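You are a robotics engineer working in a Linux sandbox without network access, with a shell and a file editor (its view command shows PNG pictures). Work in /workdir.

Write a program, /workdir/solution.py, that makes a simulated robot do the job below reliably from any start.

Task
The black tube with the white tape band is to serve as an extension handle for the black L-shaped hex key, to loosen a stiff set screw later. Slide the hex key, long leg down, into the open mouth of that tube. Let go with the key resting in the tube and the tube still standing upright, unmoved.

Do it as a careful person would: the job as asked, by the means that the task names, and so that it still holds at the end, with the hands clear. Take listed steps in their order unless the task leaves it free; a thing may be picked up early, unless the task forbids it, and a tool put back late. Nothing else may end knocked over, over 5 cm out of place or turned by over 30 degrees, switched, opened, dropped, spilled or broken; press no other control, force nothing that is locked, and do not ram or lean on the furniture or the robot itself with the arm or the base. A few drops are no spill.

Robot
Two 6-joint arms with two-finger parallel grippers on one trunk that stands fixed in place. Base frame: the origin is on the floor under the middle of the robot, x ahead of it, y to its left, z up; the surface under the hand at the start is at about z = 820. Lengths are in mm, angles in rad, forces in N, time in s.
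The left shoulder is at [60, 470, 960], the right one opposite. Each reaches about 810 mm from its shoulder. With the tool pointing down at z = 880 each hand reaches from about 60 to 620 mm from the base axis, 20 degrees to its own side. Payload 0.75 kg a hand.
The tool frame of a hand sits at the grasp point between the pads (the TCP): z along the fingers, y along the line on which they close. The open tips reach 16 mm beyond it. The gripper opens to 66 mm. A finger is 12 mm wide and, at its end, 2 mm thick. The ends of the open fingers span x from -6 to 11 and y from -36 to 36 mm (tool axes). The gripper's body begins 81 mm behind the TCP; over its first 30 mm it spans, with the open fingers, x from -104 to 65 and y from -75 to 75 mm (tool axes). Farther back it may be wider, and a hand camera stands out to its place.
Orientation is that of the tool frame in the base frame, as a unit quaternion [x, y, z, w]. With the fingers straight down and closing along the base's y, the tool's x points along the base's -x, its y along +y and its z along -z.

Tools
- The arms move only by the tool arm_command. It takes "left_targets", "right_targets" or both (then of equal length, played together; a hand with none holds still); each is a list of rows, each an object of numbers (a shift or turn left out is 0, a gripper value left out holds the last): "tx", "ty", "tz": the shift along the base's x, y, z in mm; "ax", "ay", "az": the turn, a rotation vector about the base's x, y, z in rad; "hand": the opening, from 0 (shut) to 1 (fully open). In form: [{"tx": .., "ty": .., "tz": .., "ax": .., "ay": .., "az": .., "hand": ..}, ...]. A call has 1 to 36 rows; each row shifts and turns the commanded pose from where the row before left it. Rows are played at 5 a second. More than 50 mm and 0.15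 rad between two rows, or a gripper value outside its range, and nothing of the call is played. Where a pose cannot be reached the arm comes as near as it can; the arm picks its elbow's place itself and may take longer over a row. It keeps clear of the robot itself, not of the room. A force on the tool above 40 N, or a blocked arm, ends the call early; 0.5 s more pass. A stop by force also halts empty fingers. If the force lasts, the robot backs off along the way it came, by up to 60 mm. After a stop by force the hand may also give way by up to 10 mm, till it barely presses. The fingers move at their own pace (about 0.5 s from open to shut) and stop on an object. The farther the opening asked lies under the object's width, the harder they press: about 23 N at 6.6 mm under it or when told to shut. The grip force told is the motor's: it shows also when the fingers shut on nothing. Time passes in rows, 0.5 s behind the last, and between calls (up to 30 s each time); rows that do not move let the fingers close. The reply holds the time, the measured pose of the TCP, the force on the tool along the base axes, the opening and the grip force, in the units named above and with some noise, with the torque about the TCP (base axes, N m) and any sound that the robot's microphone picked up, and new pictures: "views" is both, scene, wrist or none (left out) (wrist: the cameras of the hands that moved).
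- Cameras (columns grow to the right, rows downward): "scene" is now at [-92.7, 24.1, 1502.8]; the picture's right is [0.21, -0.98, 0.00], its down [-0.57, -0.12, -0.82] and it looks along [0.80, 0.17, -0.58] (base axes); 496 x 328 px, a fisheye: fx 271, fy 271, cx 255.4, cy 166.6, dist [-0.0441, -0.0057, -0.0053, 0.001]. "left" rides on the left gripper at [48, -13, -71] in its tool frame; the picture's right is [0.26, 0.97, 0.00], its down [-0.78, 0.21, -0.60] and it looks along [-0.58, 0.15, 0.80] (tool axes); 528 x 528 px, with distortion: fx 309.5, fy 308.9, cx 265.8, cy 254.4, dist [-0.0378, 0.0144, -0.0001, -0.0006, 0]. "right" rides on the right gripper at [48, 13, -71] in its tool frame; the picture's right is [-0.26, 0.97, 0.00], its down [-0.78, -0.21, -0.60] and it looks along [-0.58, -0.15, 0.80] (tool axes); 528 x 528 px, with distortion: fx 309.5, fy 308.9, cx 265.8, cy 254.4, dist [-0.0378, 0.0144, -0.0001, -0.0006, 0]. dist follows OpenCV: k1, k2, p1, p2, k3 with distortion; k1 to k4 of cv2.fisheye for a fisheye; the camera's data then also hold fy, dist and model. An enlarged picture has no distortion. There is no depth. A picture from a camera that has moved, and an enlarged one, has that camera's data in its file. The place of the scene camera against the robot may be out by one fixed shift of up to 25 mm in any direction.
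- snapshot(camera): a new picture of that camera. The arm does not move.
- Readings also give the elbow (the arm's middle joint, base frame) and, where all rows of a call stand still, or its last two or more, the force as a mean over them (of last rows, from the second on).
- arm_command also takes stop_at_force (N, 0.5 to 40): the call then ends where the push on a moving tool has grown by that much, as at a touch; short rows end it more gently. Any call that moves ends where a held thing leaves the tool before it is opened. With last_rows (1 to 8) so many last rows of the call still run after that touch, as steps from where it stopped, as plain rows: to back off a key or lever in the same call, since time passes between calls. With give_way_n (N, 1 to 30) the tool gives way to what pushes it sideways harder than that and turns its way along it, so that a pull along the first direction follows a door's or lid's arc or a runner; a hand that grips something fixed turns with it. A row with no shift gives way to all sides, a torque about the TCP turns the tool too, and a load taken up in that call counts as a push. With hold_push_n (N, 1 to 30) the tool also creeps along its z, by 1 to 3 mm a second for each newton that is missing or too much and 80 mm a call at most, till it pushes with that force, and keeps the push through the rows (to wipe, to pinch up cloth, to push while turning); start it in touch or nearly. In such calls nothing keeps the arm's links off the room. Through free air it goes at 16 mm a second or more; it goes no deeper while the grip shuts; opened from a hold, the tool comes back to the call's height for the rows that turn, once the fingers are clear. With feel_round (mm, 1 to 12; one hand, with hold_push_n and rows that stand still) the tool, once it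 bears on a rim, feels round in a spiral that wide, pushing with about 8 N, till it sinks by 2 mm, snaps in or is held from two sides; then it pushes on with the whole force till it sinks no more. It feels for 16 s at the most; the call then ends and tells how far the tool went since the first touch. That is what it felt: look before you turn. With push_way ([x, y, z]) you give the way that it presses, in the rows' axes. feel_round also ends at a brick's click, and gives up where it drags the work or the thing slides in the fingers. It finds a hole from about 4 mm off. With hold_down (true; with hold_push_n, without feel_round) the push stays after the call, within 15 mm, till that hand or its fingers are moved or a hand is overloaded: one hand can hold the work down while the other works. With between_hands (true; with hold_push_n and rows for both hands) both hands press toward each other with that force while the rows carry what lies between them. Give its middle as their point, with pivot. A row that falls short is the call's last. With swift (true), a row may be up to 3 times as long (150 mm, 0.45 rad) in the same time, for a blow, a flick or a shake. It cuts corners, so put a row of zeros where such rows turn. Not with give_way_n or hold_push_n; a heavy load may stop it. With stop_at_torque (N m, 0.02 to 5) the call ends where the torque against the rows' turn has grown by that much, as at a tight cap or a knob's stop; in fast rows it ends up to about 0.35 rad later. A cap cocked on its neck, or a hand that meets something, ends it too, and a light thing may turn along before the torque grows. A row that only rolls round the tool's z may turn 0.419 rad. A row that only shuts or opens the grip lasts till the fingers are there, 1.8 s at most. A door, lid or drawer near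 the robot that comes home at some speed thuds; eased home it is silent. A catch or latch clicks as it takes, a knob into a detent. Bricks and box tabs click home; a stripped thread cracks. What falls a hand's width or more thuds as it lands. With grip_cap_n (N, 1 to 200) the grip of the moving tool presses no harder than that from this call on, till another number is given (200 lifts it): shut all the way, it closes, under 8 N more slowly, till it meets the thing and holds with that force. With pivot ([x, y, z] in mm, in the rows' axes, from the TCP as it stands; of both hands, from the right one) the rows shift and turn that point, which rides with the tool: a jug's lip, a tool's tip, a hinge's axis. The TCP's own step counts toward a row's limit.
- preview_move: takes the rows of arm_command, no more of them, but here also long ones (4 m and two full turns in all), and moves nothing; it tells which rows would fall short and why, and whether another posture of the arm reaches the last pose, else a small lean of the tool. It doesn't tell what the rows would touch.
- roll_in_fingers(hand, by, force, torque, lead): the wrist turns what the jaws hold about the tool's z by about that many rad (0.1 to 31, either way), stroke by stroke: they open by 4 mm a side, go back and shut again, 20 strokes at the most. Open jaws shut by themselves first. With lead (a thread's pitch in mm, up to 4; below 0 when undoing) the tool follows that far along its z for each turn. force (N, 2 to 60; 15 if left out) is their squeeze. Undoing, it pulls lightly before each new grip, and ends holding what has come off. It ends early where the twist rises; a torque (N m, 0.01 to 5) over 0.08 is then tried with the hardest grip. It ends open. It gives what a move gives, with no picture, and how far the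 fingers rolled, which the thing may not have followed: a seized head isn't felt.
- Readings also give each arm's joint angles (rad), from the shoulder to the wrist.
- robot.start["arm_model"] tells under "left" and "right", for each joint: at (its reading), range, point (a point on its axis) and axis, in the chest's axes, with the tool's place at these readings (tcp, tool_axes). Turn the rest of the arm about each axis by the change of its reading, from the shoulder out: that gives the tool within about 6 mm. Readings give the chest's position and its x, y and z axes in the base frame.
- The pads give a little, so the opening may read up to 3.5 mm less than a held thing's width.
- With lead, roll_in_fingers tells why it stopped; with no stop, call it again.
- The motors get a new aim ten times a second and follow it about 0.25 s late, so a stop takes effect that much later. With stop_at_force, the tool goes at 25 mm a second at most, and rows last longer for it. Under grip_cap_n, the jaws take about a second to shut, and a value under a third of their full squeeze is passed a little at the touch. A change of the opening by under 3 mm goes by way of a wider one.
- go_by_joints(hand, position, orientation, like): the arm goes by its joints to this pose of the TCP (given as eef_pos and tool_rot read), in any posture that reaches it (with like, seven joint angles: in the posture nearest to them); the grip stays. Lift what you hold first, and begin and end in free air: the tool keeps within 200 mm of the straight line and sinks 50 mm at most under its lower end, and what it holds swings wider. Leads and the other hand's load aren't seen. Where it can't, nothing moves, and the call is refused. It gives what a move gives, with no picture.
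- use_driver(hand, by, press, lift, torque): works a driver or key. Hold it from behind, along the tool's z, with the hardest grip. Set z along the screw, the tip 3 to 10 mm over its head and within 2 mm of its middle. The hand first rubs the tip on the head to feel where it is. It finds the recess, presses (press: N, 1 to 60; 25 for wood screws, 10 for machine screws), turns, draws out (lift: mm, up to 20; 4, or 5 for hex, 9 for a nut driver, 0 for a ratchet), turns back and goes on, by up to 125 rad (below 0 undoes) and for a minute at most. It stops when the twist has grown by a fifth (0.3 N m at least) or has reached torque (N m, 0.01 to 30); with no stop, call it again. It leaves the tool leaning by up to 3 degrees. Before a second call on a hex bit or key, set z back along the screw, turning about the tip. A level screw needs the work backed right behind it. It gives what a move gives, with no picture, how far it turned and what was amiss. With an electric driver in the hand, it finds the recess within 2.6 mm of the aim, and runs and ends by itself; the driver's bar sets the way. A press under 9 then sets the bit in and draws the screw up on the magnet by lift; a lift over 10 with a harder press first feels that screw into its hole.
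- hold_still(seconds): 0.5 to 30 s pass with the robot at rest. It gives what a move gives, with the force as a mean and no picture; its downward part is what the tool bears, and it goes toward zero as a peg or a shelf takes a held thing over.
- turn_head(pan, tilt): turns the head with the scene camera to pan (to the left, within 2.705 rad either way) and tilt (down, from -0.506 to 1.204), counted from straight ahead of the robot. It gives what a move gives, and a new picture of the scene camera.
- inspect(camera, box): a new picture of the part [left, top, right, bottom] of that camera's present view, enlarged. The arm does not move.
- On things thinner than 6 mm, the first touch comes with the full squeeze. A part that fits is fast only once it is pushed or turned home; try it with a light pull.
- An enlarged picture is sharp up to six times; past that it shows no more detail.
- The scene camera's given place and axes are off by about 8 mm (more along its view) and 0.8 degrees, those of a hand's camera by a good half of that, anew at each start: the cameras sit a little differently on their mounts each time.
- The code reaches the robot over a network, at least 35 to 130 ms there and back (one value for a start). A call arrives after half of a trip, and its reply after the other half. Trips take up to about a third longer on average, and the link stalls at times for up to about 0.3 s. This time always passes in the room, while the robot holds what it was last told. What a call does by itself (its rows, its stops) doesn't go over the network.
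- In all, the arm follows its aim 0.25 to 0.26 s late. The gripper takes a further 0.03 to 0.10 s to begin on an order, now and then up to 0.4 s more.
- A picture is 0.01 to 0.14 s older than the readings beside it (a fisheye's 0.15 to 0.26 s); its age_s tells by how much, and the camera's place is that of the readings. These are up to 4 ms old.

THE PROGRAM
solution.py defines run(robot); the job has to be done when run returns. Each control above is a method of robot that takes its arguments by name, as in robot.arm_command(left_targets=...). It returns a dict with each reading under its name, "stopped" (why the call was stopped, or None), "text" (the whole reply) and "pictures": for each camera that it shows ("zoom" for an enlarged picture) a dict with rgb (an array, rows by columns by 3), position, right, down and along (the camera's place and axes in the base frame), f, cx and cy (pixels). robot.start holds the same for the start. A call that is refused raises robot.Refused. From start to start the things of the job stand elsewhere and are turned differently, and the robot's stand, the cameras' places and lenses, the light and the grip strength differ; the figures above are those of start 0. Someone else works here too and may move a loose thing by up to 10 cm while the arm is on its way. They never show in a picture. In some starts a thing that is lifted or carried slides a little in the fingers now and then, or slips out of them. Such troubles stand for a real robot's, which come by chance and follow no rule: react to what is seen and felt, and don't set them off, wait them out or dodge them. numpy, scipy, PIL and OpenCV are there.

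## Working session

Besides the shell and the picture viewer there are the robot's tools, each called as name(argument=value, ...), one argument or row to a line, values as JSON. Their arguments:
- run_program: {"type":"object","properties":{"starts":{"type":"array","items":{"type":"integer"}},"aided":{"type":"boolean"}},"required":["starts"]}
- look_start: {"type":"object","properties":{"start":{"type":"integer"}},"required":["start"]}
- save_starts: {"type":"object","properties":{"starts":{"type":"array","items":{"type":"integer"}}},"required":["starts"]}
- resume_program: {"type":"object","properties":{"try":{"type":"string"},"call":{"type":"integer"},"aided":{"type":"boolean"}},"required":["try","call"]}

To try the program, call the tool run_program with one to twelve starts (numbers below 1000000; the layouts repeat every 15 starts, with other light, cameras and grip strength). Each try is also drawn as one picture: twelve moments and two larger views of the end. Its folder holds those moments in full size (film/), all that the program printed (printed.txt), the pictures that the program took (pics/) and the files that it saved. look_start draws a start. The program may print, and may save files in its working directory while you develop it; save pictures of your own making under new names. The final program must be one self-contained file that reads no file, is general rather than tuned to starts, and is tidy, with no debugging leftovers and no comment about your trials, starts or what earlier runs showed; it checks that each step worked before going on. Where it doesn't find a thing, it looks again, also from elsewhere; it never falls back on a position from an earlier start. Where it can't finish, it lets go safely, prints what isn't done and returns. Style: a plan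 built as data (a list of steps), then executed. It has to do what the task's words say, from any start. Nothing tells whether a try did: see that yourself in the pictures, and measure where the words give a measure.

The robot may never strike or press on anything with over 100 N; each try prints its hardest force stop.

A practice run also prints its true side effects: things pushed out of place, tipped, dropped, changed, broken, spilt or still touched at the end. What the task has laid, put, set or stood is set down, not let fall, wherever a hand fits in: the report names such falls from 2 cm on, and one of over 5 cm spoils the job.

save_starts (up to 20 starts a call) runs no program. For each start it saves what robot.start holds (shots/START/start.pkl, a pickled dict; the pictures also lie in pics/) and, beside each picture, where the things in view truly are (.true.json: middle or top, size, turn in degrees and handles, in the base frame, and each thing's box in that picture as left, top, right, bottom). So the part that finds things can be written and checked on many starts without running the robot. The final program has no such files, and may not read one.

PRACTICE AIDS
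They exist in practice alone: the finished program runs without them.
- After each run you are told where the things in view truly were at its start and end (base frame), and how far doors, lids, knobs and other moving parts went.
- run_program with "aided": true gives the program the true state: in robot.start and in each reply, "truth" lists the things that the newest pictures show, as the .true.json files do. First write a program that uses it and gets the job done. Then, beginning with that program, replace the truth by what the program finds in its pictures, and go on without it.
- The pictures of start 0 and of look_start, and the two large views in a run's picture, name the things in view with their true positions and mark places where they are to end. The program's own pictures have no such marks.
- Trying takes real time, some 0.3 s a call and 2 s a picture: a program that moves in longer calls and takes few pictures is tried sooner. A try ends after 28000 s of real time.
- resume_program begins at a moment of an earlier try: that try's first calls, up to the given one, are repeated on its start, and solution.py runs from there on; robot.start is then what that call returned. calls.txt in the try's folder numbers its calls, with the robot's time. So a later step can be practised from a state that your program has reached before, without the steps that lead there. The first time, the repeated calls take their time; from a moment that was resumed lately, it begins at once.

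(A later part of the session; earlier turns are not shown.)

```bash
cd /workdir && cat src/1_geometry.py src/2_vision.py
```

```text
"""Slides the hex key, long leg down, into the upright tube with the white tape band.

The key is taken from above by the end of its short leg, turned until its long leg hangs
straight down, steered into the tube by the head's and the hand's camera and let go on the rim.
Lengths are in mm, angles in rad; a pose is a 4 x 4 matrix.
"""
import copy
from collections import Counter, namedtuple
from contextlib import suppress
from itertools import islice, product

import cv2
import numpy as np
from numpy.linalg import inv, norm
from scipy.ndimage import gaussian_filter1d, map_coordinates
from scipy.spatial.transform import Rotation

BENCH = 820.0
TUBE_HEIGHT, TUBE_RADIUS, NECK_START, NECK_RADIUS, BORE_RADIUS = 152.0, 16.7, 130.0, 14.1, 12.8
BAND = (91.0, 110.3)
LONG_LEG, SHORT_LEG, BEND, KEY_RADIUS = 92.1, 33.0, 8.0, 2.5
FINGERTIP = np.array([3.0, 0.0, 16.5])
FULL_OPENING = 66.0
X, Y, Z = np.eye(3)
PINCH = FINGERTIP - KEY_RADIUS * Z


class Setback(Exception):
    """A step found that it did not work."""


# ---------------------------------------------------------------- geometry

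def unit(v):
    return v / np.maximum(norm(v, axis=-1, keepdims=True), 1e-9)


def pose(position=(0, 0, 0), turn=(0, 0, 0)):
    """Pose, or array of poses, from a position and a rotation vector."""
    position, turn = np.broadcast_arrays(np.asarray(position, float), np.asarray(turn, float))
    matrix = np.zeros(turn.shape[:-1] + (4, 4))
    rotations = Rotation.from_rotvec(turn.reshape(-1, 3).copy()).as_matrix()
    matrix[..., :3, :3] = rotations.reshape(turn.shape + (3,))
    matrix[..., :3, 3] = position
    matrix[..., 3, 3] = 1
    return matrix


def spin(axis, angle):
    return pose(turn=np.multiply.outer(angle, axis))


def frame(position, axes):
    matrix = pose(position)
    matrix[:3, :3] = Rotation.from_matrix(np.transpose(axes)).as_matrix()
    return matrix


def nudged(matrix, change, pivot):
    """A pose turned about a pivot and shifted; the change holds the shift, then the rotation vector."""
    return pose(pivot + change[..., :3], change[..., 3:]) @ pose(-pivot) @ matrix


def place(matrix, points):
    """Points given in a frame (or in each of several frames), in the outer frame."""
    return points @ np.swapaxes(matrix[..., :3, :3], -1, -2) + matrix[..., None, :3, 3]


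def difference(a, b):
    """Shift and rotation vector, along the outer axes, that lead from pose a to pose b."""
    return b[:3, 3] - a[:3, 3], Rotation.from_matrix(b[:3, :3] @ a[:3, :3].T).as_rotvec()


def between(a, b, step=10.0, turn_step=0.1):
    """Poses along the straight way from a (left out) to b."""
    shift, turn = difference(a, b)
    count = int(max(norm(shift) / step, norm(turn) / turn_step)) + 1
    share = np.arange(1, count + 1)[:, None] / count
    return nudged(a, share * np.r_[shift, turn], a[:3, 3])


def grid(*axes):
    return np.stack(np.meshgrid(*axes, indexing="ij"), -1).reshape(-1, len(axes))


class Chain:
    """Kinematics of one arm, elbow up and wrist bent one way."""

    JOINTS = [0, 1, 3, 4, 5, 6]
    WRIST_BEND = (0.22, 1.9)
    LEAST_ELBOW_BEND = 0.2

    def __init__(self, start, hand):
        model = start["arm_model"][hand]
        points, angles = np.array(model["point"]), model["at"]
        self.side = np.sign(model["axis"][0][2])
        self.shoulder = points[1] + np.round(start["chest position"])
        upper = spin(Z, -self.side * angles[0])[:3, :3] @ (points[3] - points[1])
        self.kink = np.arctan2(upper[0], upper[2]) - angles[1]
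        self.links = norm(upper), norm(points[5] - points[3]), norm(model["tcp"] - points[5])
        self.limits = np.array(model["range"])[self.JOINTS].T
        self.limits[:, 4] = self.WRIST_BEND
        self.limits[0, 2] = self.kink + self.LEAST_ELBOW_BEND

    def frames(self, q):
        """Poses of forearm (at the elbow) and tool."""
        q = np.moveaxis(q, -1, 0)
        upper, fore, hand = (pose(length * Z) for length in self.links)
        elbow = (pose(self.shoulder) @ spin(Z, self.side * q[0]) @ spin(Y, q[1] + self.kink)
                 @ upper @ spin(Y, q[2] - self.kink))
        wrist = spin(Z, self.side * q[3]) @ spin(Y, q[4]) @ spin(Z, self.side * q[5])
        return elbow, elbow @ fore @ wrist @ hand

    def tool(self, q):
        return self.frames(q)[1]

    def solve(self, tool):
        """Joint angles for one or several tool poses; NaN where the arm is too short."""
        upper, fore, hand = self.links
        wrist = tool[..., :3, 3] - hand * tool[..., :3, 2] - self.shoulder
        cosine = ((wrist ** 2).sum(-1) - upper ** 2 - fore ** 2) / (2 * upper * fore)
        bend = np.arccos(cosine.clip(-1, 1))
        heading = np.arctan2(wrist[..., 1], wrist[..., 0])
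        pitch = (np.arctan2(norm(wrist[..., :2], axis=-1), wrist[..., 2])
                 - np.arctan2(fore * np.sin(bend), upper + fore * np.cos(bend)))
        rest = spin(Y, -pitch - bend) @ spin(Z, -heading) @ tool
        q = np.stack([self.side * heading, pitch - self.kink, bend + self.kink,
                      self.side * np.arctan2(rest[..., 1, 2], rest[..., 0, 2]),
                      np.arccos(rest[..., 2, 2].clip(-1, 1)),
                      self.side * np.arctan2(rest[..., 2, 1], -rest[..., 2, 0])], -1)
        return np.where(cosine[..., None] < 1, q, np.nan)

    def line(self, start, goal, step=10.0):
        """Postures along the straight way between two tool poses, the start left out."""
        path = self.solve(np.concatenate([start[None], between(start, goal, step)]))
        return np.unwrap(path, axis=0)[1:]

    def foot(self, q, load):
        """The point under the tool at the height of the lowest point of a load, given in the tool frame."""
        tool = self.tool(q)
        return tool[..., :3, 3] + (tool[..., 2, :3] @ load.T).min(-1, keepdims=True) * Z

    def sweep(self, start, goal, via, load):
        """Postures that turn the wrist joints evenly while the load's foot runs straight through the via points."""
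        corners = np.vstack([self.foot(start, load), *via, self.foot(goal, load)])
        lengths = np.r_[0, np.cumsum(norm(np.diff(corners, axis=0), axis=1) + 1)]
        share = np.linspace(0, 1, int(max(lengths[-1] / 25, norm(goal - start) / 0.13)) + 3)
        points = np.transpose([np.interp(share * lengths[-1], lengths, axis) for axis in corners.T])
        path = start + share[:, None] * (goal - start)
        for _ in range(5):
            reached = self.foot(path[:, None] + 1e-4 * np.eye(4, 6, -1), load)
            slopes = (reached[:, 1:] - reached[:, :1]) / 1e-4
            pull = slopes @ (points - reached[:, 0])[..., None]
            path[:, :3] += np.linalg.solve(slopes @ slopes.swapaxes(1, 2) + 70 ** 2 * np.eye(3), pull)[..., 0]
        return path[1:]

    def slack(self, q, axis=None):
        """Least distance of the joints from their limits; negative if a posture is out of reach."""
        return np.nan_to_num(np.minimum(q - self.limits[0], self.limits[1] - q), nan=-1).min(axis)


# ---------------------------------------------------------------- pictures

Outline = namedtuple("Outline", "pixels normals used")
Fit = namedtuple("Fit", "mean cov seen hits score")
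EDGE_BLEED = 0.3  # pixels by which blur and shadow may shift all of a picture's edges outward or inward


class View:
    """A picture and its camera's pose (x right, y down, z ahead); hidden pixels are NaN."""

    def __init__(self, eye, picture):
        self.eye = eye
        self.camera = frame(picture["position"], [picture["right"], picture["down"], picture["along"]])
        self.focal = np.array([picture["f"], picture.get("fy", picture["f"])])
        self.centre = np.array([picture["cx"], picture["cy"]])
        self.dist = picture.get("dist")
        self.fisheye = picture.get("model") == "fisheye"
        self.grey = cv2.GaussianBlur(picture["rgb"].astype(np.float32), (0, 0), 0.7).max(2)

    def at(self, camera):
        view = copy.copy(self)
        view.camera = camera
        return view

    def within(self, thing):
        """The same view in the frame of a thing with the given pose."""
        return self.at(inv(thing) @ self.camera)

    def without(self, *bodies):
        """The same view with convex bodies, each given by points, hidden."""
        mask = np.zeros(self.grey.shape, np.uint8)
        for body in bodies:
            ahead = body[(body - self.camera[:3, 3]) @ self.camera[:3, 2] > 10]
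            if len(ahead):
                cv2.fillConvexPoly(mask, cv2.convexHull(self.project(ahead).round().astype(np.int32)), 1)
        view = copy.copy(self)
        view.grey = np.where(cv2.dilate(mask, np.ones((5, 5), np.uint8)), np.nan, self.grey)
        return view

    def dulled(self, point):
        """The same view without the glints on a key at this point: bright streaks as narrow as one of its faces."""
        size = int(4 * self.focal[0] / norm(point - self.camera[:3, 3])) | 1
        disc = cv2.getStructuringElement(cv2.MORPH_ELLIPSE, (size, size))
        view = copy.copy(self)
        view.grey = cv2.morphologyEx(np.nan_to_num(self.grey, nan=255), cv2.MORPH_OPEN, disc) + 0 * self.grey
        return view

    def project(self, points):
        local = (points - self.camera[:3, 3]) @ self.camera[:3, :3]
        xy, k = local[..., :2] / np.maximum(local[..., 2:], 1.0), self.dist
        r2 = (xy ** 2).sum(-1, keepdims=True) + 1e-12
        if k is not None and self.fisheye:
            t = np.arctan(np.sqrt(r2))
            xy = xy * t * np.polyval([*k[::-1], 1], t ** 2) / np.sqrt(r2)
        elif k is not None:
            r2 = np.minimum(r2, 2)
            radial = 1 + k[0] * r2 + k[1] * r2 ** 2 + k[4] * r2 ** 3
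            xy = xy * (radial + 2 * k[2] * xy[..., 1:] + 2 * k[3] * xy[..., :1]) + r2 * [k[3], k[2]]
        return xy * self.focal + self.centre

    def sample(self, pixels):
        return map_coordinates(self.grey, [pixels[..., 1], pixels[..., 0]], order=1, cval=np.nan)

    def shade(self, points):
        """Logarithm of the brightness at these points in space."""
        return np.log(self.sample(self.project(points)) + 10)


def mean_seen(values, least=1, axis=0):
    """Mean of the values that are not NaN, filled up with zeros to the least count."""
    return np.nansum(values, axis) / np.maximum(np.isfinite(values).sum(axis), least)


def edge_along(view, points, ahead, dark):
    """Outline through the points, heading for those ahead, with the dark side given."""
    pixels = view.project(points)
    normals = unit(view.project(ahead) - pixels)[:, ::-1] * [1, -1]
    normals *= np.sign(((pixels - view.project(dark)) * normals).sum(1, keepdims=True))
    return Outline(pixels, normals, np.ones(len(pixels), bool))


def joined(outlines):
    return Outline(*map(np.concatenate, zip(*outlines)))


def edge_offsets(view, outline, reach):
    """How far along each normal the picture steps from dark to light, and by how much."""
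    span = np.arange(-reach - 2, reach + 2.01, 0.5)
    profile = view.sample(outline.pixels[:, None] + span[:, None] * outline.normals[:, None])
    slope = np.nan_to_num(2 * gaussian_filter1d(profile, 1.2, axis=1, order=1, truncate=3))
    before, here, after, span = slope[:, 3:-5], slope[:, 4:-4], slope[:, 5:-3], span[4:-4]
    peaks = here * ((here >= before) & (here >= after))
    best = np.arange(len(peaks)), np.argmax(peaks * (1 - 0.4 * (span / reach) ** 2), 1)
    curve = np.minimum(before[best] - 2 * here[best] + after[best], -1e-6)
    return span[best[1]] + 0.25 * ((before[best] - after[best]) / curve).clip(-1, 1), peaks[best]


def rough_fit(view, outline, moves):
    """Random search for the mix of moves, in standard deviations, that parts dark from light best."""
    def ranked(tries, gap):
        pixels = outline.pixels + np.tensordot(tries, moves, 1)
        light, dark = (np.log(view.sample(pixels + side * outline.normals) + 10) for side in (gap, -gap))
        worth = np.nansum(((light - dark) / 0.5).clip(-0.3, 1) * outline.used, 1) - 0.7 * (tries ** 2).sum(1)
        return tries[np.argsort(-worth)]

    rng = np.random.default_rng(0)
    inside = np.isfinite(view.sample(outline.pixels))
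    slopes = (moves * outline.normals).sum(2) * inside
    spread = slopes @ slopes.T / max(inside.sum(), 1)
    tries = rng.normal(0, 1.2, (int(np.clip(20 * np.trace(spread), 30, 2000)), 6))
    for gap in (5.0, 3.5, 2.5)[2 * (np.trace(spread) < 20):]:
        best = np.vstack([np.zeros(6), ranked(tries, gap)[:11]])
        steps = rng.multivariate_normal(np.zeros(6), inv(4 * np.eye(6) + spread / (gap - 1) ** 2), 180)
        tries = np.vstack([best, best.repeat(15, 0) + steps])
    return ranked(tries, 2.0)[0]


def fit_outline(outline_of, view_of, cov):
    """The change of pose, of the given covariance, with which the outline in view_of(change) lies on edges."""
    root = np.linalg.cholesky(cov)

    def linearised(x):
        view = view_of(root @ x)
        outline = outline_of(view)
        moved = np.array([outline_of(view_of(root @ (x + step))).pixels for step in 1e-3 * np.eye(6)])
        return view, outline, (moved - outline.pixels) / 1e-3

    x = rough_fit(*linearised(np.zeros(6)))
    for reach in (5, 3, 2):
        view, outline, moves = linearised(x)
        offsets, strength = edge_offsets(view, outline, reach)
        seen = outline.used & np.isfinite(sum(view.sample(outline.pixels + gap * outline.normals) for gap in (3, -3)))
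        found = seen & (strength > 3)
        slopes, misfit = np.c_[(moves * outline.normals).sum(2).T, np.full(len(offsets), EDGE_BLEED)], offsets
        for round_ in range(8):
            scale = max(0.6, reach / (2 + round_))
            weights = 0.5 * found / (1 + (misfit / scale) ** 2) ** 2 / scale ** 2
            inverse = inv(slopes.T @ (slopes * weights[:, None]) + np.eye(7))
            step = inverse @ (slopes.T @ (weights * offsets) - np.r_[x, 0])
            misfit = offsets - slopes @ step
        x, misfit = x + step[:6], misfit + EDGE_BLEED * step[6]
    return Fit(root @ x, root @ inverse[:6, :6] @ root.T, seen.sum(), (found & (np.abs(misfit) < 1.2)).sum(),
               found @ np.exp(-misfit ** 2 / 1.5) - x @ x / 2)


def convincing(fit, least_hits, least_share=0.6):
    return fit.hits >= max(least_hits, least_share * fit.seen)


# ---------------------------------------------------------------- shapes
# Key frame: origin where the legs' axes meet, x to the long leg's tip, y to the short leg's end.
# Tube frame: origin in the middle of its foot, z up.

def ring(radius, height, angles):
    radius, height, angles = np.broadcast_arrays(radius, height, angles)
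    return np.stack([radius * np.cos(angles), radius * np.sin(angles), height], -1)


def key_spine():
    """Points along the key's axis, and the heading from tip to end at each."""
    long, short = np.linspace(LONG_LEG - 3, BEND, 28), np.linspace(BEND, SHORT_LEG - 2, 12)
    bend = np.radians([15, 30, 45, 60, 75])
    points = np.vstack([np.outer(long, X), BEND * (X + Y) - ring(BEND, 0, np.pi / 2 - bend), np.outer(short, Y)])
    return points, ring(1, 0, np.pi - np.r_[0 * long, bend, 0 * short + np.pi / 2])


KEY_SPINE, KEY_HEADING = key_spine()
KEY_SECTION = ring(2.8, 0, np.arange(6) * np.pi / 3)[:, :2]
KEY_LEGS = [grid([-3, LONG_LEG], [-3, 3], [-3, 3]), grid([-3, 3], [-3, SHORT_LEG], [-3, 3])]
AROUND = np.arange(16) * np.pi / 8
TUBE_BODY = np.vstack([ring(*grid([TUBE_RADIUS], np.linspace(0, NECK_START, 4), AROUND).T),
                       ring(NECK_RADIUS, TUBE_HEIGHT, AROUND)])
HAND_PARTS = [
    grid(np.linspace(-36, 36, 5), np.linspace(-75, 75, 9), [-81, -112]),          # finger rail
    grid(np.linspace(-118, -45, 5), np.linspace(-28, 28, 4), [-95, -125, -160]),  # housing
    grid([36, 52, 68], np.linspace(-28, 28, 4), [-60, -95]),                      # camera
    ring(*grid([50], [-140, -170, -200, -230], AROUND).T),                        # wrist
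]
FOREARM = ring(*grid([45], [150, 200, 250, 300], AROUND[::2]).T)


def finger_body(opening, side, length):
    """Corners of the sections through a finger, from its tip back over this length."""
    back, edge, outer = grid(np.linspace(0, length, 7), [-1, 1], [0, 1]).T
    taper = 0.26 * back
    return FINGERTIP + np.c_[edge * (5 + taper), side * (opening / 2 + outer * (1.5 + taper)), -back]


def finger_outline(view, opening):
    inner, outer, far = np.array([8.0, 0, 16.5]), np.array([8.0, 1.46, 16.5]), np.array([-2.1, 0.05, 16.75])
    edges = [(inner, far, 0.1, 0.9, [0, 1, -1]), (far, far + [-7.9, 1.5, -30], 0.05, 0.8, [1, 0.3, 0]),
             (outer, outer + [5.14, 5.29, -20], 0.1, 1.0, [-1, 0, 0])]
    parts = []
    for side, (a, b, first, last, inward) in product((-1, 1), edges):
        points, mirror = a + np.outer(np.linspace(first, last, 14), b - a) + Y * opening / 2, [1, side, 1]
        parts.append(edge_along(view, *(mirror * (points + d) for d in (0, 0.01 * (b - a), inward))))
    return joined(parts)


def key_outline(view):
    spine = np.vstack([KEY_SPINE, LONG_LEG * X, SHORT_LEG * Y])
    heading = np.vstack([KEY_HEADING, X, Y])
    across = np.stack([np.cross(Z, heading), 0 * heading + Z], 1)
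    corners, middles = view.project(spine[:, None] + KEY_SECTION @ across), view.project(spine)
    onward = unit(view.project(spine + heading) - middles)
    parts, count = [], len(KEY_SPINE)
    for side in (1, -1):
        normals = side * onward[:count, ::-1] * [1, -1]
        outermost = np.argmax((corners[:count] * normals[:, None]).sum(2), 1)
        parts.append(Outline(corners[np.arange(count), outermost], normals, np.ones(count, bool)))
    for end in (-2, -1):
        sides = np.roll(corners[end], 1, 0) - corners[end]
        normals = unit(sides)[:, ::-1] * [1, -1]
        normals *= np.sign(((corners[end] - middles[end]) * normals).sum(1, keepdims=True))
        parts += [Outline(corners[end] + share * sides, normals, normals @ onward[end] > 0.6)
                  for share in (0.25, 0.5, 0.75)]
    return joined(parts)


def tube_outline(view):
    eye = view.camera[:3, 3]
    facing, parts = np.arctan2(eye[1], eye[0]), []
    heights = np.r_[np.linspace(12, BAND[0] - 5, 16), np.linspace(136, TUBE_HEIGHT - 2, 8)]
    radii = np.where(heights < BAND[0], TUBE_RADIUS, NECK_RADIUS)
    for side in (1, -1):
        points = ring(radii, heights, facing + side * np.arccos((radii / norm(eye[:2])).clip(0, 1)))
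        parts.append(edge_along(view, points, points + Z, points * Z))
    near = facing + np.radians(np.linspace(-62, 62, 12))
    top = facing + np.radians(np.linspace(-78, 78, 16)) + np.pi * (eye[2] > TUBE_HEIGHT)
    for radius, height, angles, dark in [(NECK_RADIUS, TUBE_HEIGHT, top, -Z), (17.5, 0.5, near, Z),
                                         (16.8, BAND[0], near, -Z), (16.8, BAND[1], near, Z)]:
        points = ring(radius, height, angles)
        parts.append(edge_along(view, points, ring(radius, height, angles + 0.02), points + dark))
    return joined(parts)


# ---------------------------------------------------------------- finding things

def fit_mount(view, opening):
    """The fit of the fingers in a hand camera's picture, and that camera's true pose in the tool frame."""
    def trial(ahead):
        def view_of(change):
            return view.at(view.camera @ pose(change[:3] + ahead * Z, change[3:]))

        fit = fit_outline(lambda seen: finger_outline(seen, opening), view_of,
                          np.diag([3.5, 3.5, 4, 0.005, 0.005, 0.005]) ** 2)
        return fit, view_of(fit.mean).camera

    return max(map(trial, (0, -8, 8, -16, 16)), key=lambda result: result[0].score)


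def key_guesses(view, centre, half, cell=1.5):
    """Likely poses of a key lying within a square on the bench: thin dark lines that form an L."""
    def ahead(image, x, y):
        return np.roll(image, (-round(y / cell), -round(x / cell)), (0, 1))

    def smear(image, x, y):
        return cv2.blur(image, (int(x / cell) | 1, int(y / cell) | 1))

    count = int(1.2 * half / cell)
    ticks = np.arange(-count, count + 1) * cell
    middle = np.r_[centre[:2], BENCH + KEY_RADIUS]
    flat = view.dulled(middle).shade(middle + grid(ticks, ticks, [0])).reshape(len(ticks), -1).T.astype(np.float32)
    bright = np.percentile(np.nan_to_num(flat), 90)
    guesses = []
    for degrees in range(0, 180, 3):
        turned = cv2.getRotationMatrix2D((count, count), degrees, 1)
        image = cv2.warpAffine(flat, turned, flat.shape, borderValue=np.nan)
        sides = [np.fmin(ahead(image, *gap), ahead(image, *-gap)) for gap in 7 * np.eye(2)[::-1]]
        lines = [((side - image) / 0.6).clip(0, 1) * ((side - bright + 0.6) / 0.2).clip(0, 1) for side in sides]
        long, short = (smear(np.nan_to_num(line, nan=0.3), *size) for line, size in zip(lines, [(80, 1), (1, 22)]))
        on_x, on_y = (smear(np.nan_to_num(line), *size) for line, size in zip(lines, [(8, 1), (1, 8)]))
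        for x, y in product((1, -1), repeat=2):
            score = (ahead(long, 50 * x, 0) * (0.4 + 0.6 * ahead(short, 0, 20 * y))
                     - 0.15 * (ahead(on_x, 103 * x, 0) + ahead(on_x, -11 * x, 0))
                     - 0.1 * (ahead(on_y, 0, 43 * y) + ahead(on_y, 0, -11 * y)))
            _, best, _, (column, row) = cv2.minMaxLoc(score)
            guesses.append((best, pose(middle, Z * np.radians(degrees))
                            @ frame([ticks[column], ticks[row], 0], np.diag([x, y, x * y]))))
    distinct = []
    for score, guess in sorted(guesses, key=lambda pair: -pair[0]):
        if score > 0.35 and all(np.abs(place(guess - other, KEY_SPINE)).max() > 15 for other in distinct):
            distinct.append(guess)
    return distinct[:3]


def tube_guesses(view, centre, half, cell=3.0):
    """Likely poses of the tube within a square: a dark upright with a white band."""
    ticks = np.arange(-half, half + 1, cell)
    feet = grid(ticks, ticks, [0]) + np.r_[centre[:2], BENCH]
    near = unit((view.camera[:3, 3] - feet) * [1, 1, 0])
    aside = np.cross(Z, near)

    def shades(heights, spots):
        return view.shade(np.array([feet + z * Z + a * near + b * aside for z in heights for a, b in spots]))

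    face = [(16, 0), (11, 12), (11, -12)]
    band = shades([94, 101, 107], face)
    dark = np.vstack([shades([15, 40, 65, 86, 115], face), shades([135, 148], [(14, 0), (9, 10), (9, -10)])])
    beside = np.vstack([shades([10, 40, 70, 117, 145], [(0, 22), (0, -22)]), shades([-10], [(17, 0)]),
                        shades([TUBE_HEIGHT + 5], [(-16, 0)])])
    white, black = mean_seen(band), mean_seen(dark)
    score = (0.3 * mean_seen(((band - black) / 0.9).clip(-1, 1), len(band))
             + 0.4 * mean_seen(((white - dark) / 0.9).clip(-1, 1), 12)
             + 0.3 * mean_seen(((beside - black) / 0.7).clip(-1, 1), 5))
    guesses = []
    while len(guesses) < 3 and score.max() > 0.6:
        foot = feet[np.argmax(score)]
        guesses.append(pose(foot))
        score[norm(feet - foot, axis=1) < 15] = 0
    return guesses
```

```bash
cd /workdir && cat src/3_arm.py src/4_plan.py
```

```text
# ---------------------------------------------------------------- arms and belief

class Arm:
    """One arm, with estimates of its joints' errors, sag and friction."""

    SAG = np.array([0, -22, -6, 0, 3, 0]) * 1e-3
    FRICTION = np.array([2.5, 17, 6, 2, 3, 3]) * 1e-3
    JITTER = np.array([2, 2, 2.5, 4, 3, 5]) * 1e-3

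    def __init__(self, robot, hand):
        self.robot, self.hand = robot, hand
        self.chain = Chain(robot.start, hand)
        self.read(robot.start)
        self.told, self.anchored = self.chain.tool(self.q), False
        self.forget_lag()
        self.offset, self.last_seen = np.zeros(6), self.q
        self.mount, self.mount_hits = None, 50
        self.view(robot.start["pictures"][hand])

    def read(self, reply):
        self.q = np.array(reply[self.hand + "_joint angles"])[Chain.JOINTS]
        self.opening = reply[self.hand + "_width"]

    @property
    def posture(self):
        return self.q + self.offset

    @property
    def tool(self):
        return self.chain.tool(self.posture)

    @property
    def holds_key(self):
        return 2.5 < self.opening < 7

    def view(self, picture):
        """A picture of the hand's camera as a view in the tool frame, the fingers hidden."""
        view = View(self.hand, picture).within(self.chain.tool(self.q))
        if self.opening > FULL_OPENING - 5 or self.mount is None and not self.holds_key:
            fit, mount = fit_mount(view, self.opening)
            if convincing(fit, self.mount_hits + 1, 0.75):
                self.mount, self.mount_hits = mount, fit.hits
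        if self.mount is not None:
            view = view.at(self.mount)
        return view.without(*(finger_body(self.opening, side, 55) for side in (1, -1)))

    def bodies(self):
        """The convex parts of forearm and hand, as points in the base frame."""
        forearm, tool = self.chain.frames(self.posture)
        fingers = [finger_body(self.opening, side, 90) for side in (1, -1)]
        return [place(forearm, FOREARM)] + [place(tool, part) for part in HAND_PARTS + fingers]

    def command(self, poses, opening=None, **options):
        """Plays the poses as rows; raises Setback if the robot stops short."""
        rows, hand = [], {} if opening is None else {"hand": opening / FULL_OPENING}
        for goal in poses:
            for step in between(self.told, goal, 48.0, 0.145):
                change = np.r_[difference(self.told, step)].tolist()
                rows.append(dict(zip(("tx", "ty", "tz", "ax", "ay", "az"), change), **hand))
                self.told = step
        for first in range(0, len(rows), 36):
            reply = self.robot.arm_command(**{self.hand + "_targets": rows[first:first + 36]}, **options)
            self.read(reply)
            if reply["stopped"]:
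                self.told, self.anchored = self.chain.tool(self.q), False
                raise Setback(reply["stopped"])

    def anchor(self):
        """Gives the robot its present aim as an absolute pose, so that no error of the rows remains."""
        self.forget_lag()
        aim = self.chain.tool(self.q + self.lag[:, 0])
        self.read(self.robot.go_by_joints(
            hand=self.hand, position=aim[:3, 3].tolist(), like=np.insert(self.q, 2, 0).tolist(),
            orientation=Rotation.from_matrix(aim[:3, :3]).as_quat().tolist()))
        self.told, self.anchored = aim, True

    def follow(self, postures, learn=True):
        """Runs through the postures, leading each joint by its sag and its friction."""
        path = np.vstack([self.q, postures - self.offset])
        ways = np.sign(np.diff(path, axis=0)) * (np.ptp(path, axis=0) > 1.2e-3)
        leads = self.lag[:, 0] + ways * self.lag[:, 1]
        aims = np.vstack([path[0] + leads[0], path[1:] + leads])
        self.command(self.chain.tool(aims))
        if learn:
            self.learn_lag(aims[-1] - self.q, self.q - path[0], ways[-1])

    def go(self, postures):
        """Follows a route through free air and checks that the arm got to its end."""
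        self.follow(postures)
        if np.abs(self.posture - postures[-1]).max() > 0.25:
            self.anchor()
            raise Setback("the arm did not get where it was sent")

    def forget_lag(self):
        self.lag = np.c_[self.SAG, self.FRICTION]
        self.lag_cov = np.array([np.diag([friction / 2, friction / 3]) ** 2 for friction in self.FRICTION])

    def learn_lag(self, lead, travel, way):
        """Kalman update of each joint's sag and friction from the lead that it came to rest with."""
        drift = self.FRICTION * min(0.03 + 0.5 * norm(travel), 0.4)
        for j in range(6):
            cov = self.lag_cov[j] + np.diag([drift[j], drift[j] / 2]) ** 2
            slid = np.sign(travel[j]) if 2.5e-3 < abs(travel[j]) < 0.02 else way[j]
            if slid:
                model = np.array([1.0, slid])
                gain = cov @ model / (model @ cov @ model + self.JITTER[j] ** 2)
                self.lag[j] += gain * (lead[j] - model @ self.lag[j])
                cov = cov - np.outer(gain, model @ cov)
            self.lag_cov[j] = cov
        self.lag[:, 1] = self.lag[:, 1].clip(0.2 * self.FRICTION, 3 * self.FRICTION)

    def glide(self, *goals, step=10.0, learn=True):
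        """Goes straight from one tool pose to the next."""
        path = np.vstack([self.chain.line(a, b, step) for a, b in zip((self.tool, *goals), goals)])
        if self.chain.slack(path) < min(self.chain.slack(self.posture), 0) - 0.08:
            raise Setback("the arm cannot follow the way")
        self.follow(path, learn)

    def settle(self, goal, within=1.5, tries=4):
        for _ in range(tries):
            if norm(difference(self.tool, goal)[0]) < within:
                return
            self.glide(goal)

    def touch_down(self, goal):
        """Goes down till the bench stops the hand; returns how far above the goal that was."""
        height = np.inf
        for depth in np.arange(2.5, 15, 2):
            self.glide(pose(-depth * Z) @ goal, step=4.0, learn=False)
            before, height = height, self.tool[2, 3] - goal[2, 3]
            if height + depth > 2 and (height < 0.5 or before - height < 0.5):
                return height
        raise Setback("the bench is not where it was seen")

    def ease(self, press=0.0):
        """Takes the strain out of the joints, but for a slight downward press."""
        self.command([pose(-press * Z) @ self.chain.tool(self.q + self.lag[:, 0])])

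    def grip(self, opening):
        self.command([self.told] * 2, opening)


class Belief:
    """One Kalman filter over the errors of the joints, of the head camera and of the things' poses.

    Its parts are the joint offsets of each arm, the correction of the head camera's frame, the
    poses of the tube and of the key, and the hold: the key's pose in the holder's tool frame.
    Changes give a new belief.
    """

    PARTS = ["left", "right", "head", "tube", "key", "hold"]
    OUTLINES = {"tube": tube_outline, "key": key_outline, "hold": key_outline}
    JOINT_SPREAD = [0.02, 0.015, 0.015, 0.04, 0.03, 0.05]
    HEAD_SPREAD = [15, 15, 15, 0.014, 0.014, 0.014]
    PICTURE_SPREAD = [0.3, 0.3, 0.3, 0.003, 0.003, 0.003]

    def __init__(self, arms, head_position):
        self.arms, self.holder = {arm.hand: arm for arm in arms}, None
        self.pivots = {"head": head_position, "hold": PINCH}
        self.values = {"left": np.zeros(6), "right": np.zeros(6), "head": np.eye(4)}
        self.cov = np.diag(np.r_[self.JOINT_SPREAD, self.JOINT_SPREAD, self.HEAD_SPREAD, np.zeros(18)]) ** 2

    def index(self, part):
        return 6 * self.PARTS.index(part) + np.arange(6)

    def changed(self, **changes):
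        belief = copy.copy(self)
        vars(belief).update(changes)
        return belief

    def loosened(self, part, spread):
        cov = self.cov.copy()
        cov[self.index(part), self.index(part)] += np.square(spread)
        return self.changed(cov=cov)

    def forgetting(self, *parts):
        kept = np.repeat([part not in parts for part in self.PARTS], 6)
        return self.changed(cov=self.cov * np.outer(kept, kept),
                            values={part: value for part, value in self.values.items() if part not in parts})

    def placing(self, part, value, spread):
        belief = self.forgetting(part).loosened(part, spread)
        return belief.changed(values={**belief.values, part: value})

    def value(self, part, errors):
        value, change = self.values[part], errors[..., self.index(part)]
        if part in self.arms:
            return value + change
        return nudged(value, change, self.pivots.get(part, value[:3, 3]))

    def where(self, part, errors=np.zeros(36)):
        """The pose in the base frame of a tool, of the head camera's frame or of a thing."""
        value = self.value(part, errors)
        if part in self.arms:
            return self.arms[part].chain.tool(self.arms[part].q + value)
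        return self.where(self.holder, errors) @ value if part == "hold" else value

    def uncluttered(self, view, thing):
        """The view in the base frame, with whatever may cover the thing hidden."""
        bodies = [body for arm in self.arms.values() for body in arm.bodies()] if view.eye == "head" else []
        if thing != "tube" and "tube" in self.values:
            bodies.append(place(self.values["tube"], TUBE_BODY))
        if thing == "tube" and "hold" in self.values:
            bodies += [place(self.where("hold"), leg) for leg in KEY_LEGS]
        return view.at(self.where(view.eye) @ view.camera).without(*bodies)

    def seeing(self, view, thing):
        """The belief after fitting the thing's outline in a view, and that fit."""
        errors = 1e-5 * np.eye(37, 36, -1)
        relative = inv(self.where(view.eye, errors)) @ self.where(thing, errors)
        changes = inv(relative[0]) @ relative[1:]
        slopes = np.c_[changes[:, :3, 3], changes[:, [2, 0, 1], [1, 2, 0]]].T / 1e-5
        view = self.uncluttered(view, thing).within(self.where(thing))
        range_error = np.r_[0.01 * view.camera[:3, 3], 0, 0, 0]
        prior = slopes @ self.cov @ slopes.T + np.diag(self.PICTURE_SPREAD) ** 2 + np.outer(range_error, range_error)
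        fits = [fit_outline(self.OUTLINES[thing], lambda x: seen.within(pose(x[:3], x[3:])), prior)
                for seen in ([view] if thing == "tube" else [view, view.dulled(LONG_LEG / 3 * X)])]
        fit = max(fits, key=lambda fit: fit.score)
        gain = self.cov @ slopes.T @ inv(prior)
        belief = self.changed(values={part: self.value(part, gain @ fit.mean) for part in self.values},
                              cov=self.cov - gain @ (prior - fit.cov) @ gain.T)
        dbg('see', view, thing, fit)
        return belief, fit


# ---------------------------------------------------------------- planning

Grasp = namedtuple("Grasp", "arm hold final")
Station = namedtuple("Station", "height back aside", defaults=(0.0, 0.0))
Detour = namedtuple("Detour", "width rise share")  # how far aside, how much of that upward, what share of the margin

WORK_AREA = np.array([[310, -280], [520, 370]])
FURNITURE = np.array([
    [[590, 230, 0], [700, 405, 2000]],     # post behind the bench
    [[690, -900, 0], [1500, 900, 2000]],   # machine
    [[470, -900, 0], [700, -370, 1200]],   # fixtures on the right
    [[250, 560, 0], [700, 900, 960]],      # fixtures on the left
    [[-500, -600, 0], [110, 600, 960]],    # the robot's trunk
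    [[-500, -150, 0], [40, 150, 2000]],    # its head
])
HAND_BODY = np.vstack(HAND_PARTS)
OPENING_TO_GRASP, OPENING_TO_RELEASE, CARRY_HEIGHT = 18.0, 28.0, 35.0
SIGHTINGS = [Station(35, 70, 47), Station(60, 90, 30), Station(20, 60, 60)]
ABOVE_MOUTH, ON_RIM = Station(LONG_LEG + 14), Station(2.5)
DESCENT = [Station(66), Station(24)]
STRAIGHT, NEARLY_STRAIGHT = [Detour(0, 0, 1)], [Detour(60, 0.3, 1)]
ANY_WAY = [Detour(170, 0.1, 1), Detour(170, 1, 1), Detour(170, 1, 0.6)]


def parking(arm):
    return pose([260, -450 * arm.chain.side, 1070], np.pi * Y)


def travel(start, end):
    """How much the arm moves between two postures."""
    return np.abs(end - start) @ [5, 4, 3, 1, 2, 1]


def raised(matrix, height):
    return pose(height * Z) @ matrix


def backed(tool, distance):
    return tool @ pose(-np.multiply.outer(distance, Z))


def hold_for(key, spot, along, lean=0.0):
    """The lying key's pose in the tool frame when taken at a spot, the tool's x along the given way."""
    along = unit(key[:3, :3] @ along * [1, 1, 0])
    under, lowest = place(key, spot[None])[0] - KEY_RADIUS * Z, FINGERTIP - 5 * np.sign(lean) * X
    return inv(frame(under, [along, np.cross(along, Z), -Z]) @ spin(Y, lean) @ pose(-lowest)) @ key


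def level(hold):
    """The turn with which a key in this hold lies flat under the downward hand, its long leg along x."""
    return spin(X, np.pi * (hold[2, 2] > 0))


def end_hold(key):
    """The hold by the short leg's end, which leaves the rest of that leg free to lie on the rim."""
    return hold_for(key, (SHORT_LEG - 4) * Y, -Y)


def hanging(tube, heading, height=0.0):
    """The key's pose with the long leg down the tube's axis and the short leg this high over the rim."""
    short = ring(1, 0, heading)
    return frame(tube[:3, 3] + (TUBE_HEIGHT + KEY_RADIUS + height) * Z, [-Z, short, np.cross(short, Z)])


def rests_in(tube, key):
    """Whether the key's long leg is in the bore and its short leg on the rim."""
    corner, tip = place(inv(tube) @ key, np.outer([0, LONG_LEG], X))
    return max(norm(corner[:2]), norm(tip[:2])) < BORE_RADIUS + 4 and abs(corner[2] - TUBE_HEIGHT - KEY_RADIUS) < 6


def tool_at(station, tube, heading, hold):
    """The tool's pose that hangs the held key at a station near the tube's mouth."""
    away = pose([0, -station.aside, -station.back * np.sign(hold[2, 2])])
    return hanging(tube, heading, station.height) @ away @ inv(hold)


class Planner:
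    """Chooses grasps and ways that keep the hand off the tube and the furniture."""

    def __init__(self, arms, tube, head_position, key_on_rim=False):
        self.arms, self.tube, self.head_position = arms, tube, head_position
        top = (SHORT_LEG + 5, TUBE_HEIGHT + 8) if key_on_rim else (NECK_RADIUS, TUBE_HEIGHT)
        self.cylinders = [top, (TUBE_RADIUS + 1, NECK_START)]

    def tube_gap(self, points):
        if self.tube is None:
            return points[..., 2] - BENCH - TUBE_HEIGHT
        local = points - self.tube[:3, 3]
        out, up = norm(local[..., :2], axis=-1), local[..., 2]
        return np.minimum(*(np.hypot((out - radius).clip(0), (up - height).clip(0)) for radius, height in self.cylinders))

    def clearance(self, arm, postures, opening, hold=None, fingers_touch=False):
        """For each posture, the least gap between the arm, with what it holds, and the surroundings."""
        forearm, tool = arm.chain.frames(np.nan_to_num(postures))
        tips = [finger_body(opening, side, 90) for side in (1, -1)]
        tips += [] if hold is None else [place(hold, np.vstack([KEY_SPINE[::3], LONG_LEG * X]))]
        body = np.concatenate([place(tool, HAND_BODY), place(forearm, FOREARM)], -2)
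        points = np.concatenate([body, place(tool, np.vstack(tips))], -2)
        idle = parking(self.arms[arm is self.arms[0]])[:3, 3] + [[-300, -80, -20], [110, 80, 400]]
        gaps = [self.tube_gap(points), (body if fingers_touch else points)[..., 2] - BENCH]
        gaps += [norm(points - points.clip(*box), axis=-1) for box in [*FURNITURE, idle]]
        return np.min([gap.min(-1) for gap in gaps], 0)

    def route(self, arm, goals, hold=None, margin=30.0, detours=ANY_WAY):
        """Postures from where the arm is through the tool poses."""
        path = arm.posture[None]
        for goal in goals:
            path = np.vstack([path, self.passage(arm, path[-1], arm.chain.solve(goal), hold, margin, detours)])
        return path[1:]

    def first_route(self, arm, choices, hold):
        """The route through the first of several lists of tool poses that has one, without a detour if possible."""
        choices = list(islice(choices, 30))
        for detours, count in [(STRAIGHT, 30), (NEARLY_STRAIGHT, 8), (ANY_WAY, 3)]:
            for goals in choices[:count]:
                with suppress(Setback):
                    return self.route(arm, goals, hold, detours=detours)
        return None

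    def passage(self, arm, start, end, hold, margin, detours):
        """A short clear way between two postures; a held key stays over the bench, and low if it can."""
        if arm.chain.slack(end) < 0:
            raise Setback("a pose is out of reach")
        load = np.zeros((1, 3)) if hold is None else np.vstack([HAND_BODY, FINGERTIP, place(hold, KEY_SPINE)])
        ends = arm.chain.foot(np.array([start, end]), load)
        gaps = self.clearance(arm, [start, end], arm.opening, hold)
        bounds = np.vstack([WORK_AREA + [[30, 0], [-30, 0]], ends[:, :2]])
        rng = np.random.default_rng(0)
        for detour in detours:
            for spread in np.arange(0, detour.width + 1, 1.5):
                via = ends[0] + np.sort(rng.uniform(-0.2, 1.2, (2, 1)), 0).clip(0, 1) * (ends[1] - ends[0])
                via += spread * (rng.normal(0, 0.5, (2, 3)) + 0.7 * Z) * [1, 1, 1 if hold is None else detour.rise]
                if hold is not None:
                    via[:, :2] = via[:, :2].clip(bounds.min(0), bounds.max(0))
                path = arm.chain.sweep(start, end, via, load)
                travelled = norm(arm.chain.foot(path, load)[:, None] - ends, axis=-1)
                needed = np.minimum(detour.share * margin, (gaps - 3 + 0.2 * travelled).min(1))
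                if (arm.chain.slack(path) > min(arm.chain.slack(start), 0) - 0.02
                        and np.abs(np.diff(path, axis=0)).max() < 0.35
                        and (self.clearance(arm, path, arm.opening, hold) > needed).all()):
                    return path
        raise Setback("no clear way was found")

    def sight_gap(self, tool):
        """How far the hand's body keeps from the head's lines of sight to the mouth and the key above it."""
        lines = unit(self.tube[:3, 3] + np.outer(TUBE_HEIGHT + np.arange(0, 110, 20), Z) - self.head_position)
        return norm(np.cross(place(tool, HAND_BODY)[:, None] - self.head_position, lines), axis=-1).min()

    def entry(self, arm, hold, sighting=SIGHTINGS[0], spare=0.07):
        """The short leg's heading with which this arm best lowers the key into the tube, or None."""
        stations = [sighting, sighting._replace(height=ABOVE_MOUTH.height), ABOVE_MOUTH, ON_RIM]
        from_head = unit((self.tube[:3, 3] - self.head_position)[:2])
        costs = {}
        for heading in np.arange(0, 2 * np.pi, 0.12):
            tools = [tool_at(station, self.tube, heading, hold) for station in stations]
            postures = arm.chain.solve(np.array(tools + [backed(tools[-1], 60)]))
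            slack, swing = arm.chain.slack(postures), np.ptp(postures, axis=0)
            if slack < spare or swing.max() > 1.5:
                continue
            gaps = self.clearance(arm, postures, OPENING_TO_RELEASE)
            if gaps[3] > 3 and np.delete(gaps, 3).min() > 25:
                side_view = abs(ring(1, 0, heading)[:2] @ from_head)
                outside = norm(tools[0][:2, 3] - tools[0][:2, 3].clip(*WORK_AREA))
                costs[heading] = (outside / 150 + 0.4 * swing.sum() + 0.05 * norm(postures[0] - arm.posture)
                                  - 3 * min(slack, 0.3) - min(np.delete(gaps, 3).min(), 50) / 100
                                  - 1.5 * min(side_view, 0.8) - min(self.sight_gap(tools[2]), 30) / 30)
        return min(costs, key=costs.get, default=None)

    def finishers(self, hold):
        return [arm for arm in self.arms if self.entry(arm, hold, spare=0.1) is not None]

    def grasp_margin(self, arm, tools):
        """For each tool pose on the bench, by how many mm it and the way down are clear and within reach."""
        postures = arm.chain.solve(backed(tools.reshape(-1, 1, 4, 4), np.array([0, 30, 60])))
        margins = np.where(np.ptp(postures, axis=1).max(1) < 1, 250 * arm.chain.slack(postures, (1, 2)), -1)
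        near = margins > 0
        if near.any():
            gaps = self.clearance(arm, postures[near], OPENING_TO_GRASP, fingers_touch=True)
            margins[near] = np.minimum(margins[near], gaps.min(1))
        return margins.reshape(tools.shape[:-2])

    def grasp(self, key, busy, attempt):
        """The end hold if an arm can take it, else a hold by which to shift the key first; later attempts vary it."""
        hold = end_hold(key)
        finishers = self.finishers(hold)
        if not finishers:
            raise Setback("no arm reaches the tube's mouth")
        margins = {arm: self.grasp_margin(arm, key @ inv(hold)) + 6 * (arm is busy) for arm in finishers}
        if max(margins.values()) > 24 and attempt % 4:
            return Grasp(max(margins, key=margins.get), hold, True)
        spots = [(s * X, X) for s in (16, 32, 48, 64, 78, 88)] + [(s * Y, Y) for s in (20, 29)]
        choices = list(product(spots, (1, -1), np.linspace(-0.8, 0.8, 9).round(1)))
        holds = np.array([hold_for(key, spot, side * along, lean) for (spot, along), side, lean in choices])
        drawbacks = np.array([25 * abs(lean) + 0.1 * norm(spot - 35 * X) for (spot, _), _, lean in choices])
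        drawbacks += np.random.default_rng(attempt).normal(0, 8, len(choices)) * (attempt > 2)
        options = []
        for arm in self.arms:
            for hold, margin, drawback in zip(holds, self.grasp_margin(arm, key @ inv(holds)), drawbacks):
                if margin > 6:
                    options.append((min(margin, 45) - drawback + 6 * (arm is busy), Grasp(arm, hold, False)))
        for takers, (_, grasp) in product((finishers, []), sorted(options, key=lambda option: -option[0])[:12]):
            if self.resting_places(grasp.arm, key @ inv(grasp.hold), grasp.hold, takers):
                return grasp
        raise Setback("the key cannot be taken where it lies")

    def resting_places(self, arm, tool, hold, finishers):
        """Poses in which the arm can lay the held key, nearest first; any finishers given can take it there."""
        spots = grid(*(np.arange(low + 40, high - 39, 40) for low, high in WORK_AREA.T), [BENCH + KEY_RADIUS])
        flat = level(hold) @ pose([-40, -10, 0])
        keys = (pose(spots)[:, None] @ spin(Z, np.arange(16) * np.pi / 8) @ flat).reshape(-1, 4, 4)
        keys = keys[(self.tube_gap(place(keys, KEY_SPINE)).min(1) > 70) & (self.grasp_margin(arm, keys @ inv(hold)) > 25)]
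        if not len(keys):
            return []
        costs = travel(arm.chain.solve(tool), arm.chain.solve(keys @ inv(hold)))
        if finishers:
            costs += np.min([np.where(self.grasp_margin(other, keys @ inv(end_hold(flat))) > 42, 4 * (other is not arm), np.inf)
                             for other in finishers], 0)
        return [keys[best] for best in np.argsort(costs) if np.isfinite(costs[best])]

    def upendings(self, arm, hold, goal):
        """Pairs of tool poses, best first, between which the key tips upright: low, at mid-bench, off the tube."""
        middle, chain, end = WORK_AREA[:, 0].mean(), arm.chain, arm.chain.solve(goal)
        spots = grid(middle + np.arange(-60, 61, 30), np.arange(*WORK_AREA[:, 1], 30), [BENCH + CARRY_HEIGHT])
        keys = (pose(spots)[:, None] @ spin(Z, np.arange(24) * np.pi / 12)).reshape(-1, 4, 4)
        flat = chain.solve(keys @ spin(Y, np.pi * (hold[2, 2] > 0)) @ inv(hold))
        upright = chain.solve(raised(keys, LONG_LEG) @ spin(Y, np.pi / 2) @ inv(hold))
        flat[:, 5] = np.unwrap([upright[:, 5], flat[:, 5]], axis=0)[1].clip(*chain.limits[:, 5] + [0.1, -0.1])
        costs = (travel(arm.posture, flat) + 1.5 * travel(flat, upright) + travel(upright, end)
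                 + np.abs(keys[:, 0, 3] - middle) / 25 + (150 - self.tube_gap(keys[:, :3, 3])).clip(0) / 12)
        for pair in np.stack([flat, upright], 1)[np.argsort(costs)]:
            if (chain.slack(pair) > 0.07 and np.abs(pair[1] - end).max() < 1.4
                    and self.clearance(arm, pair, arm.opening).min() > 30):
                yield chain.tool(pair)
```

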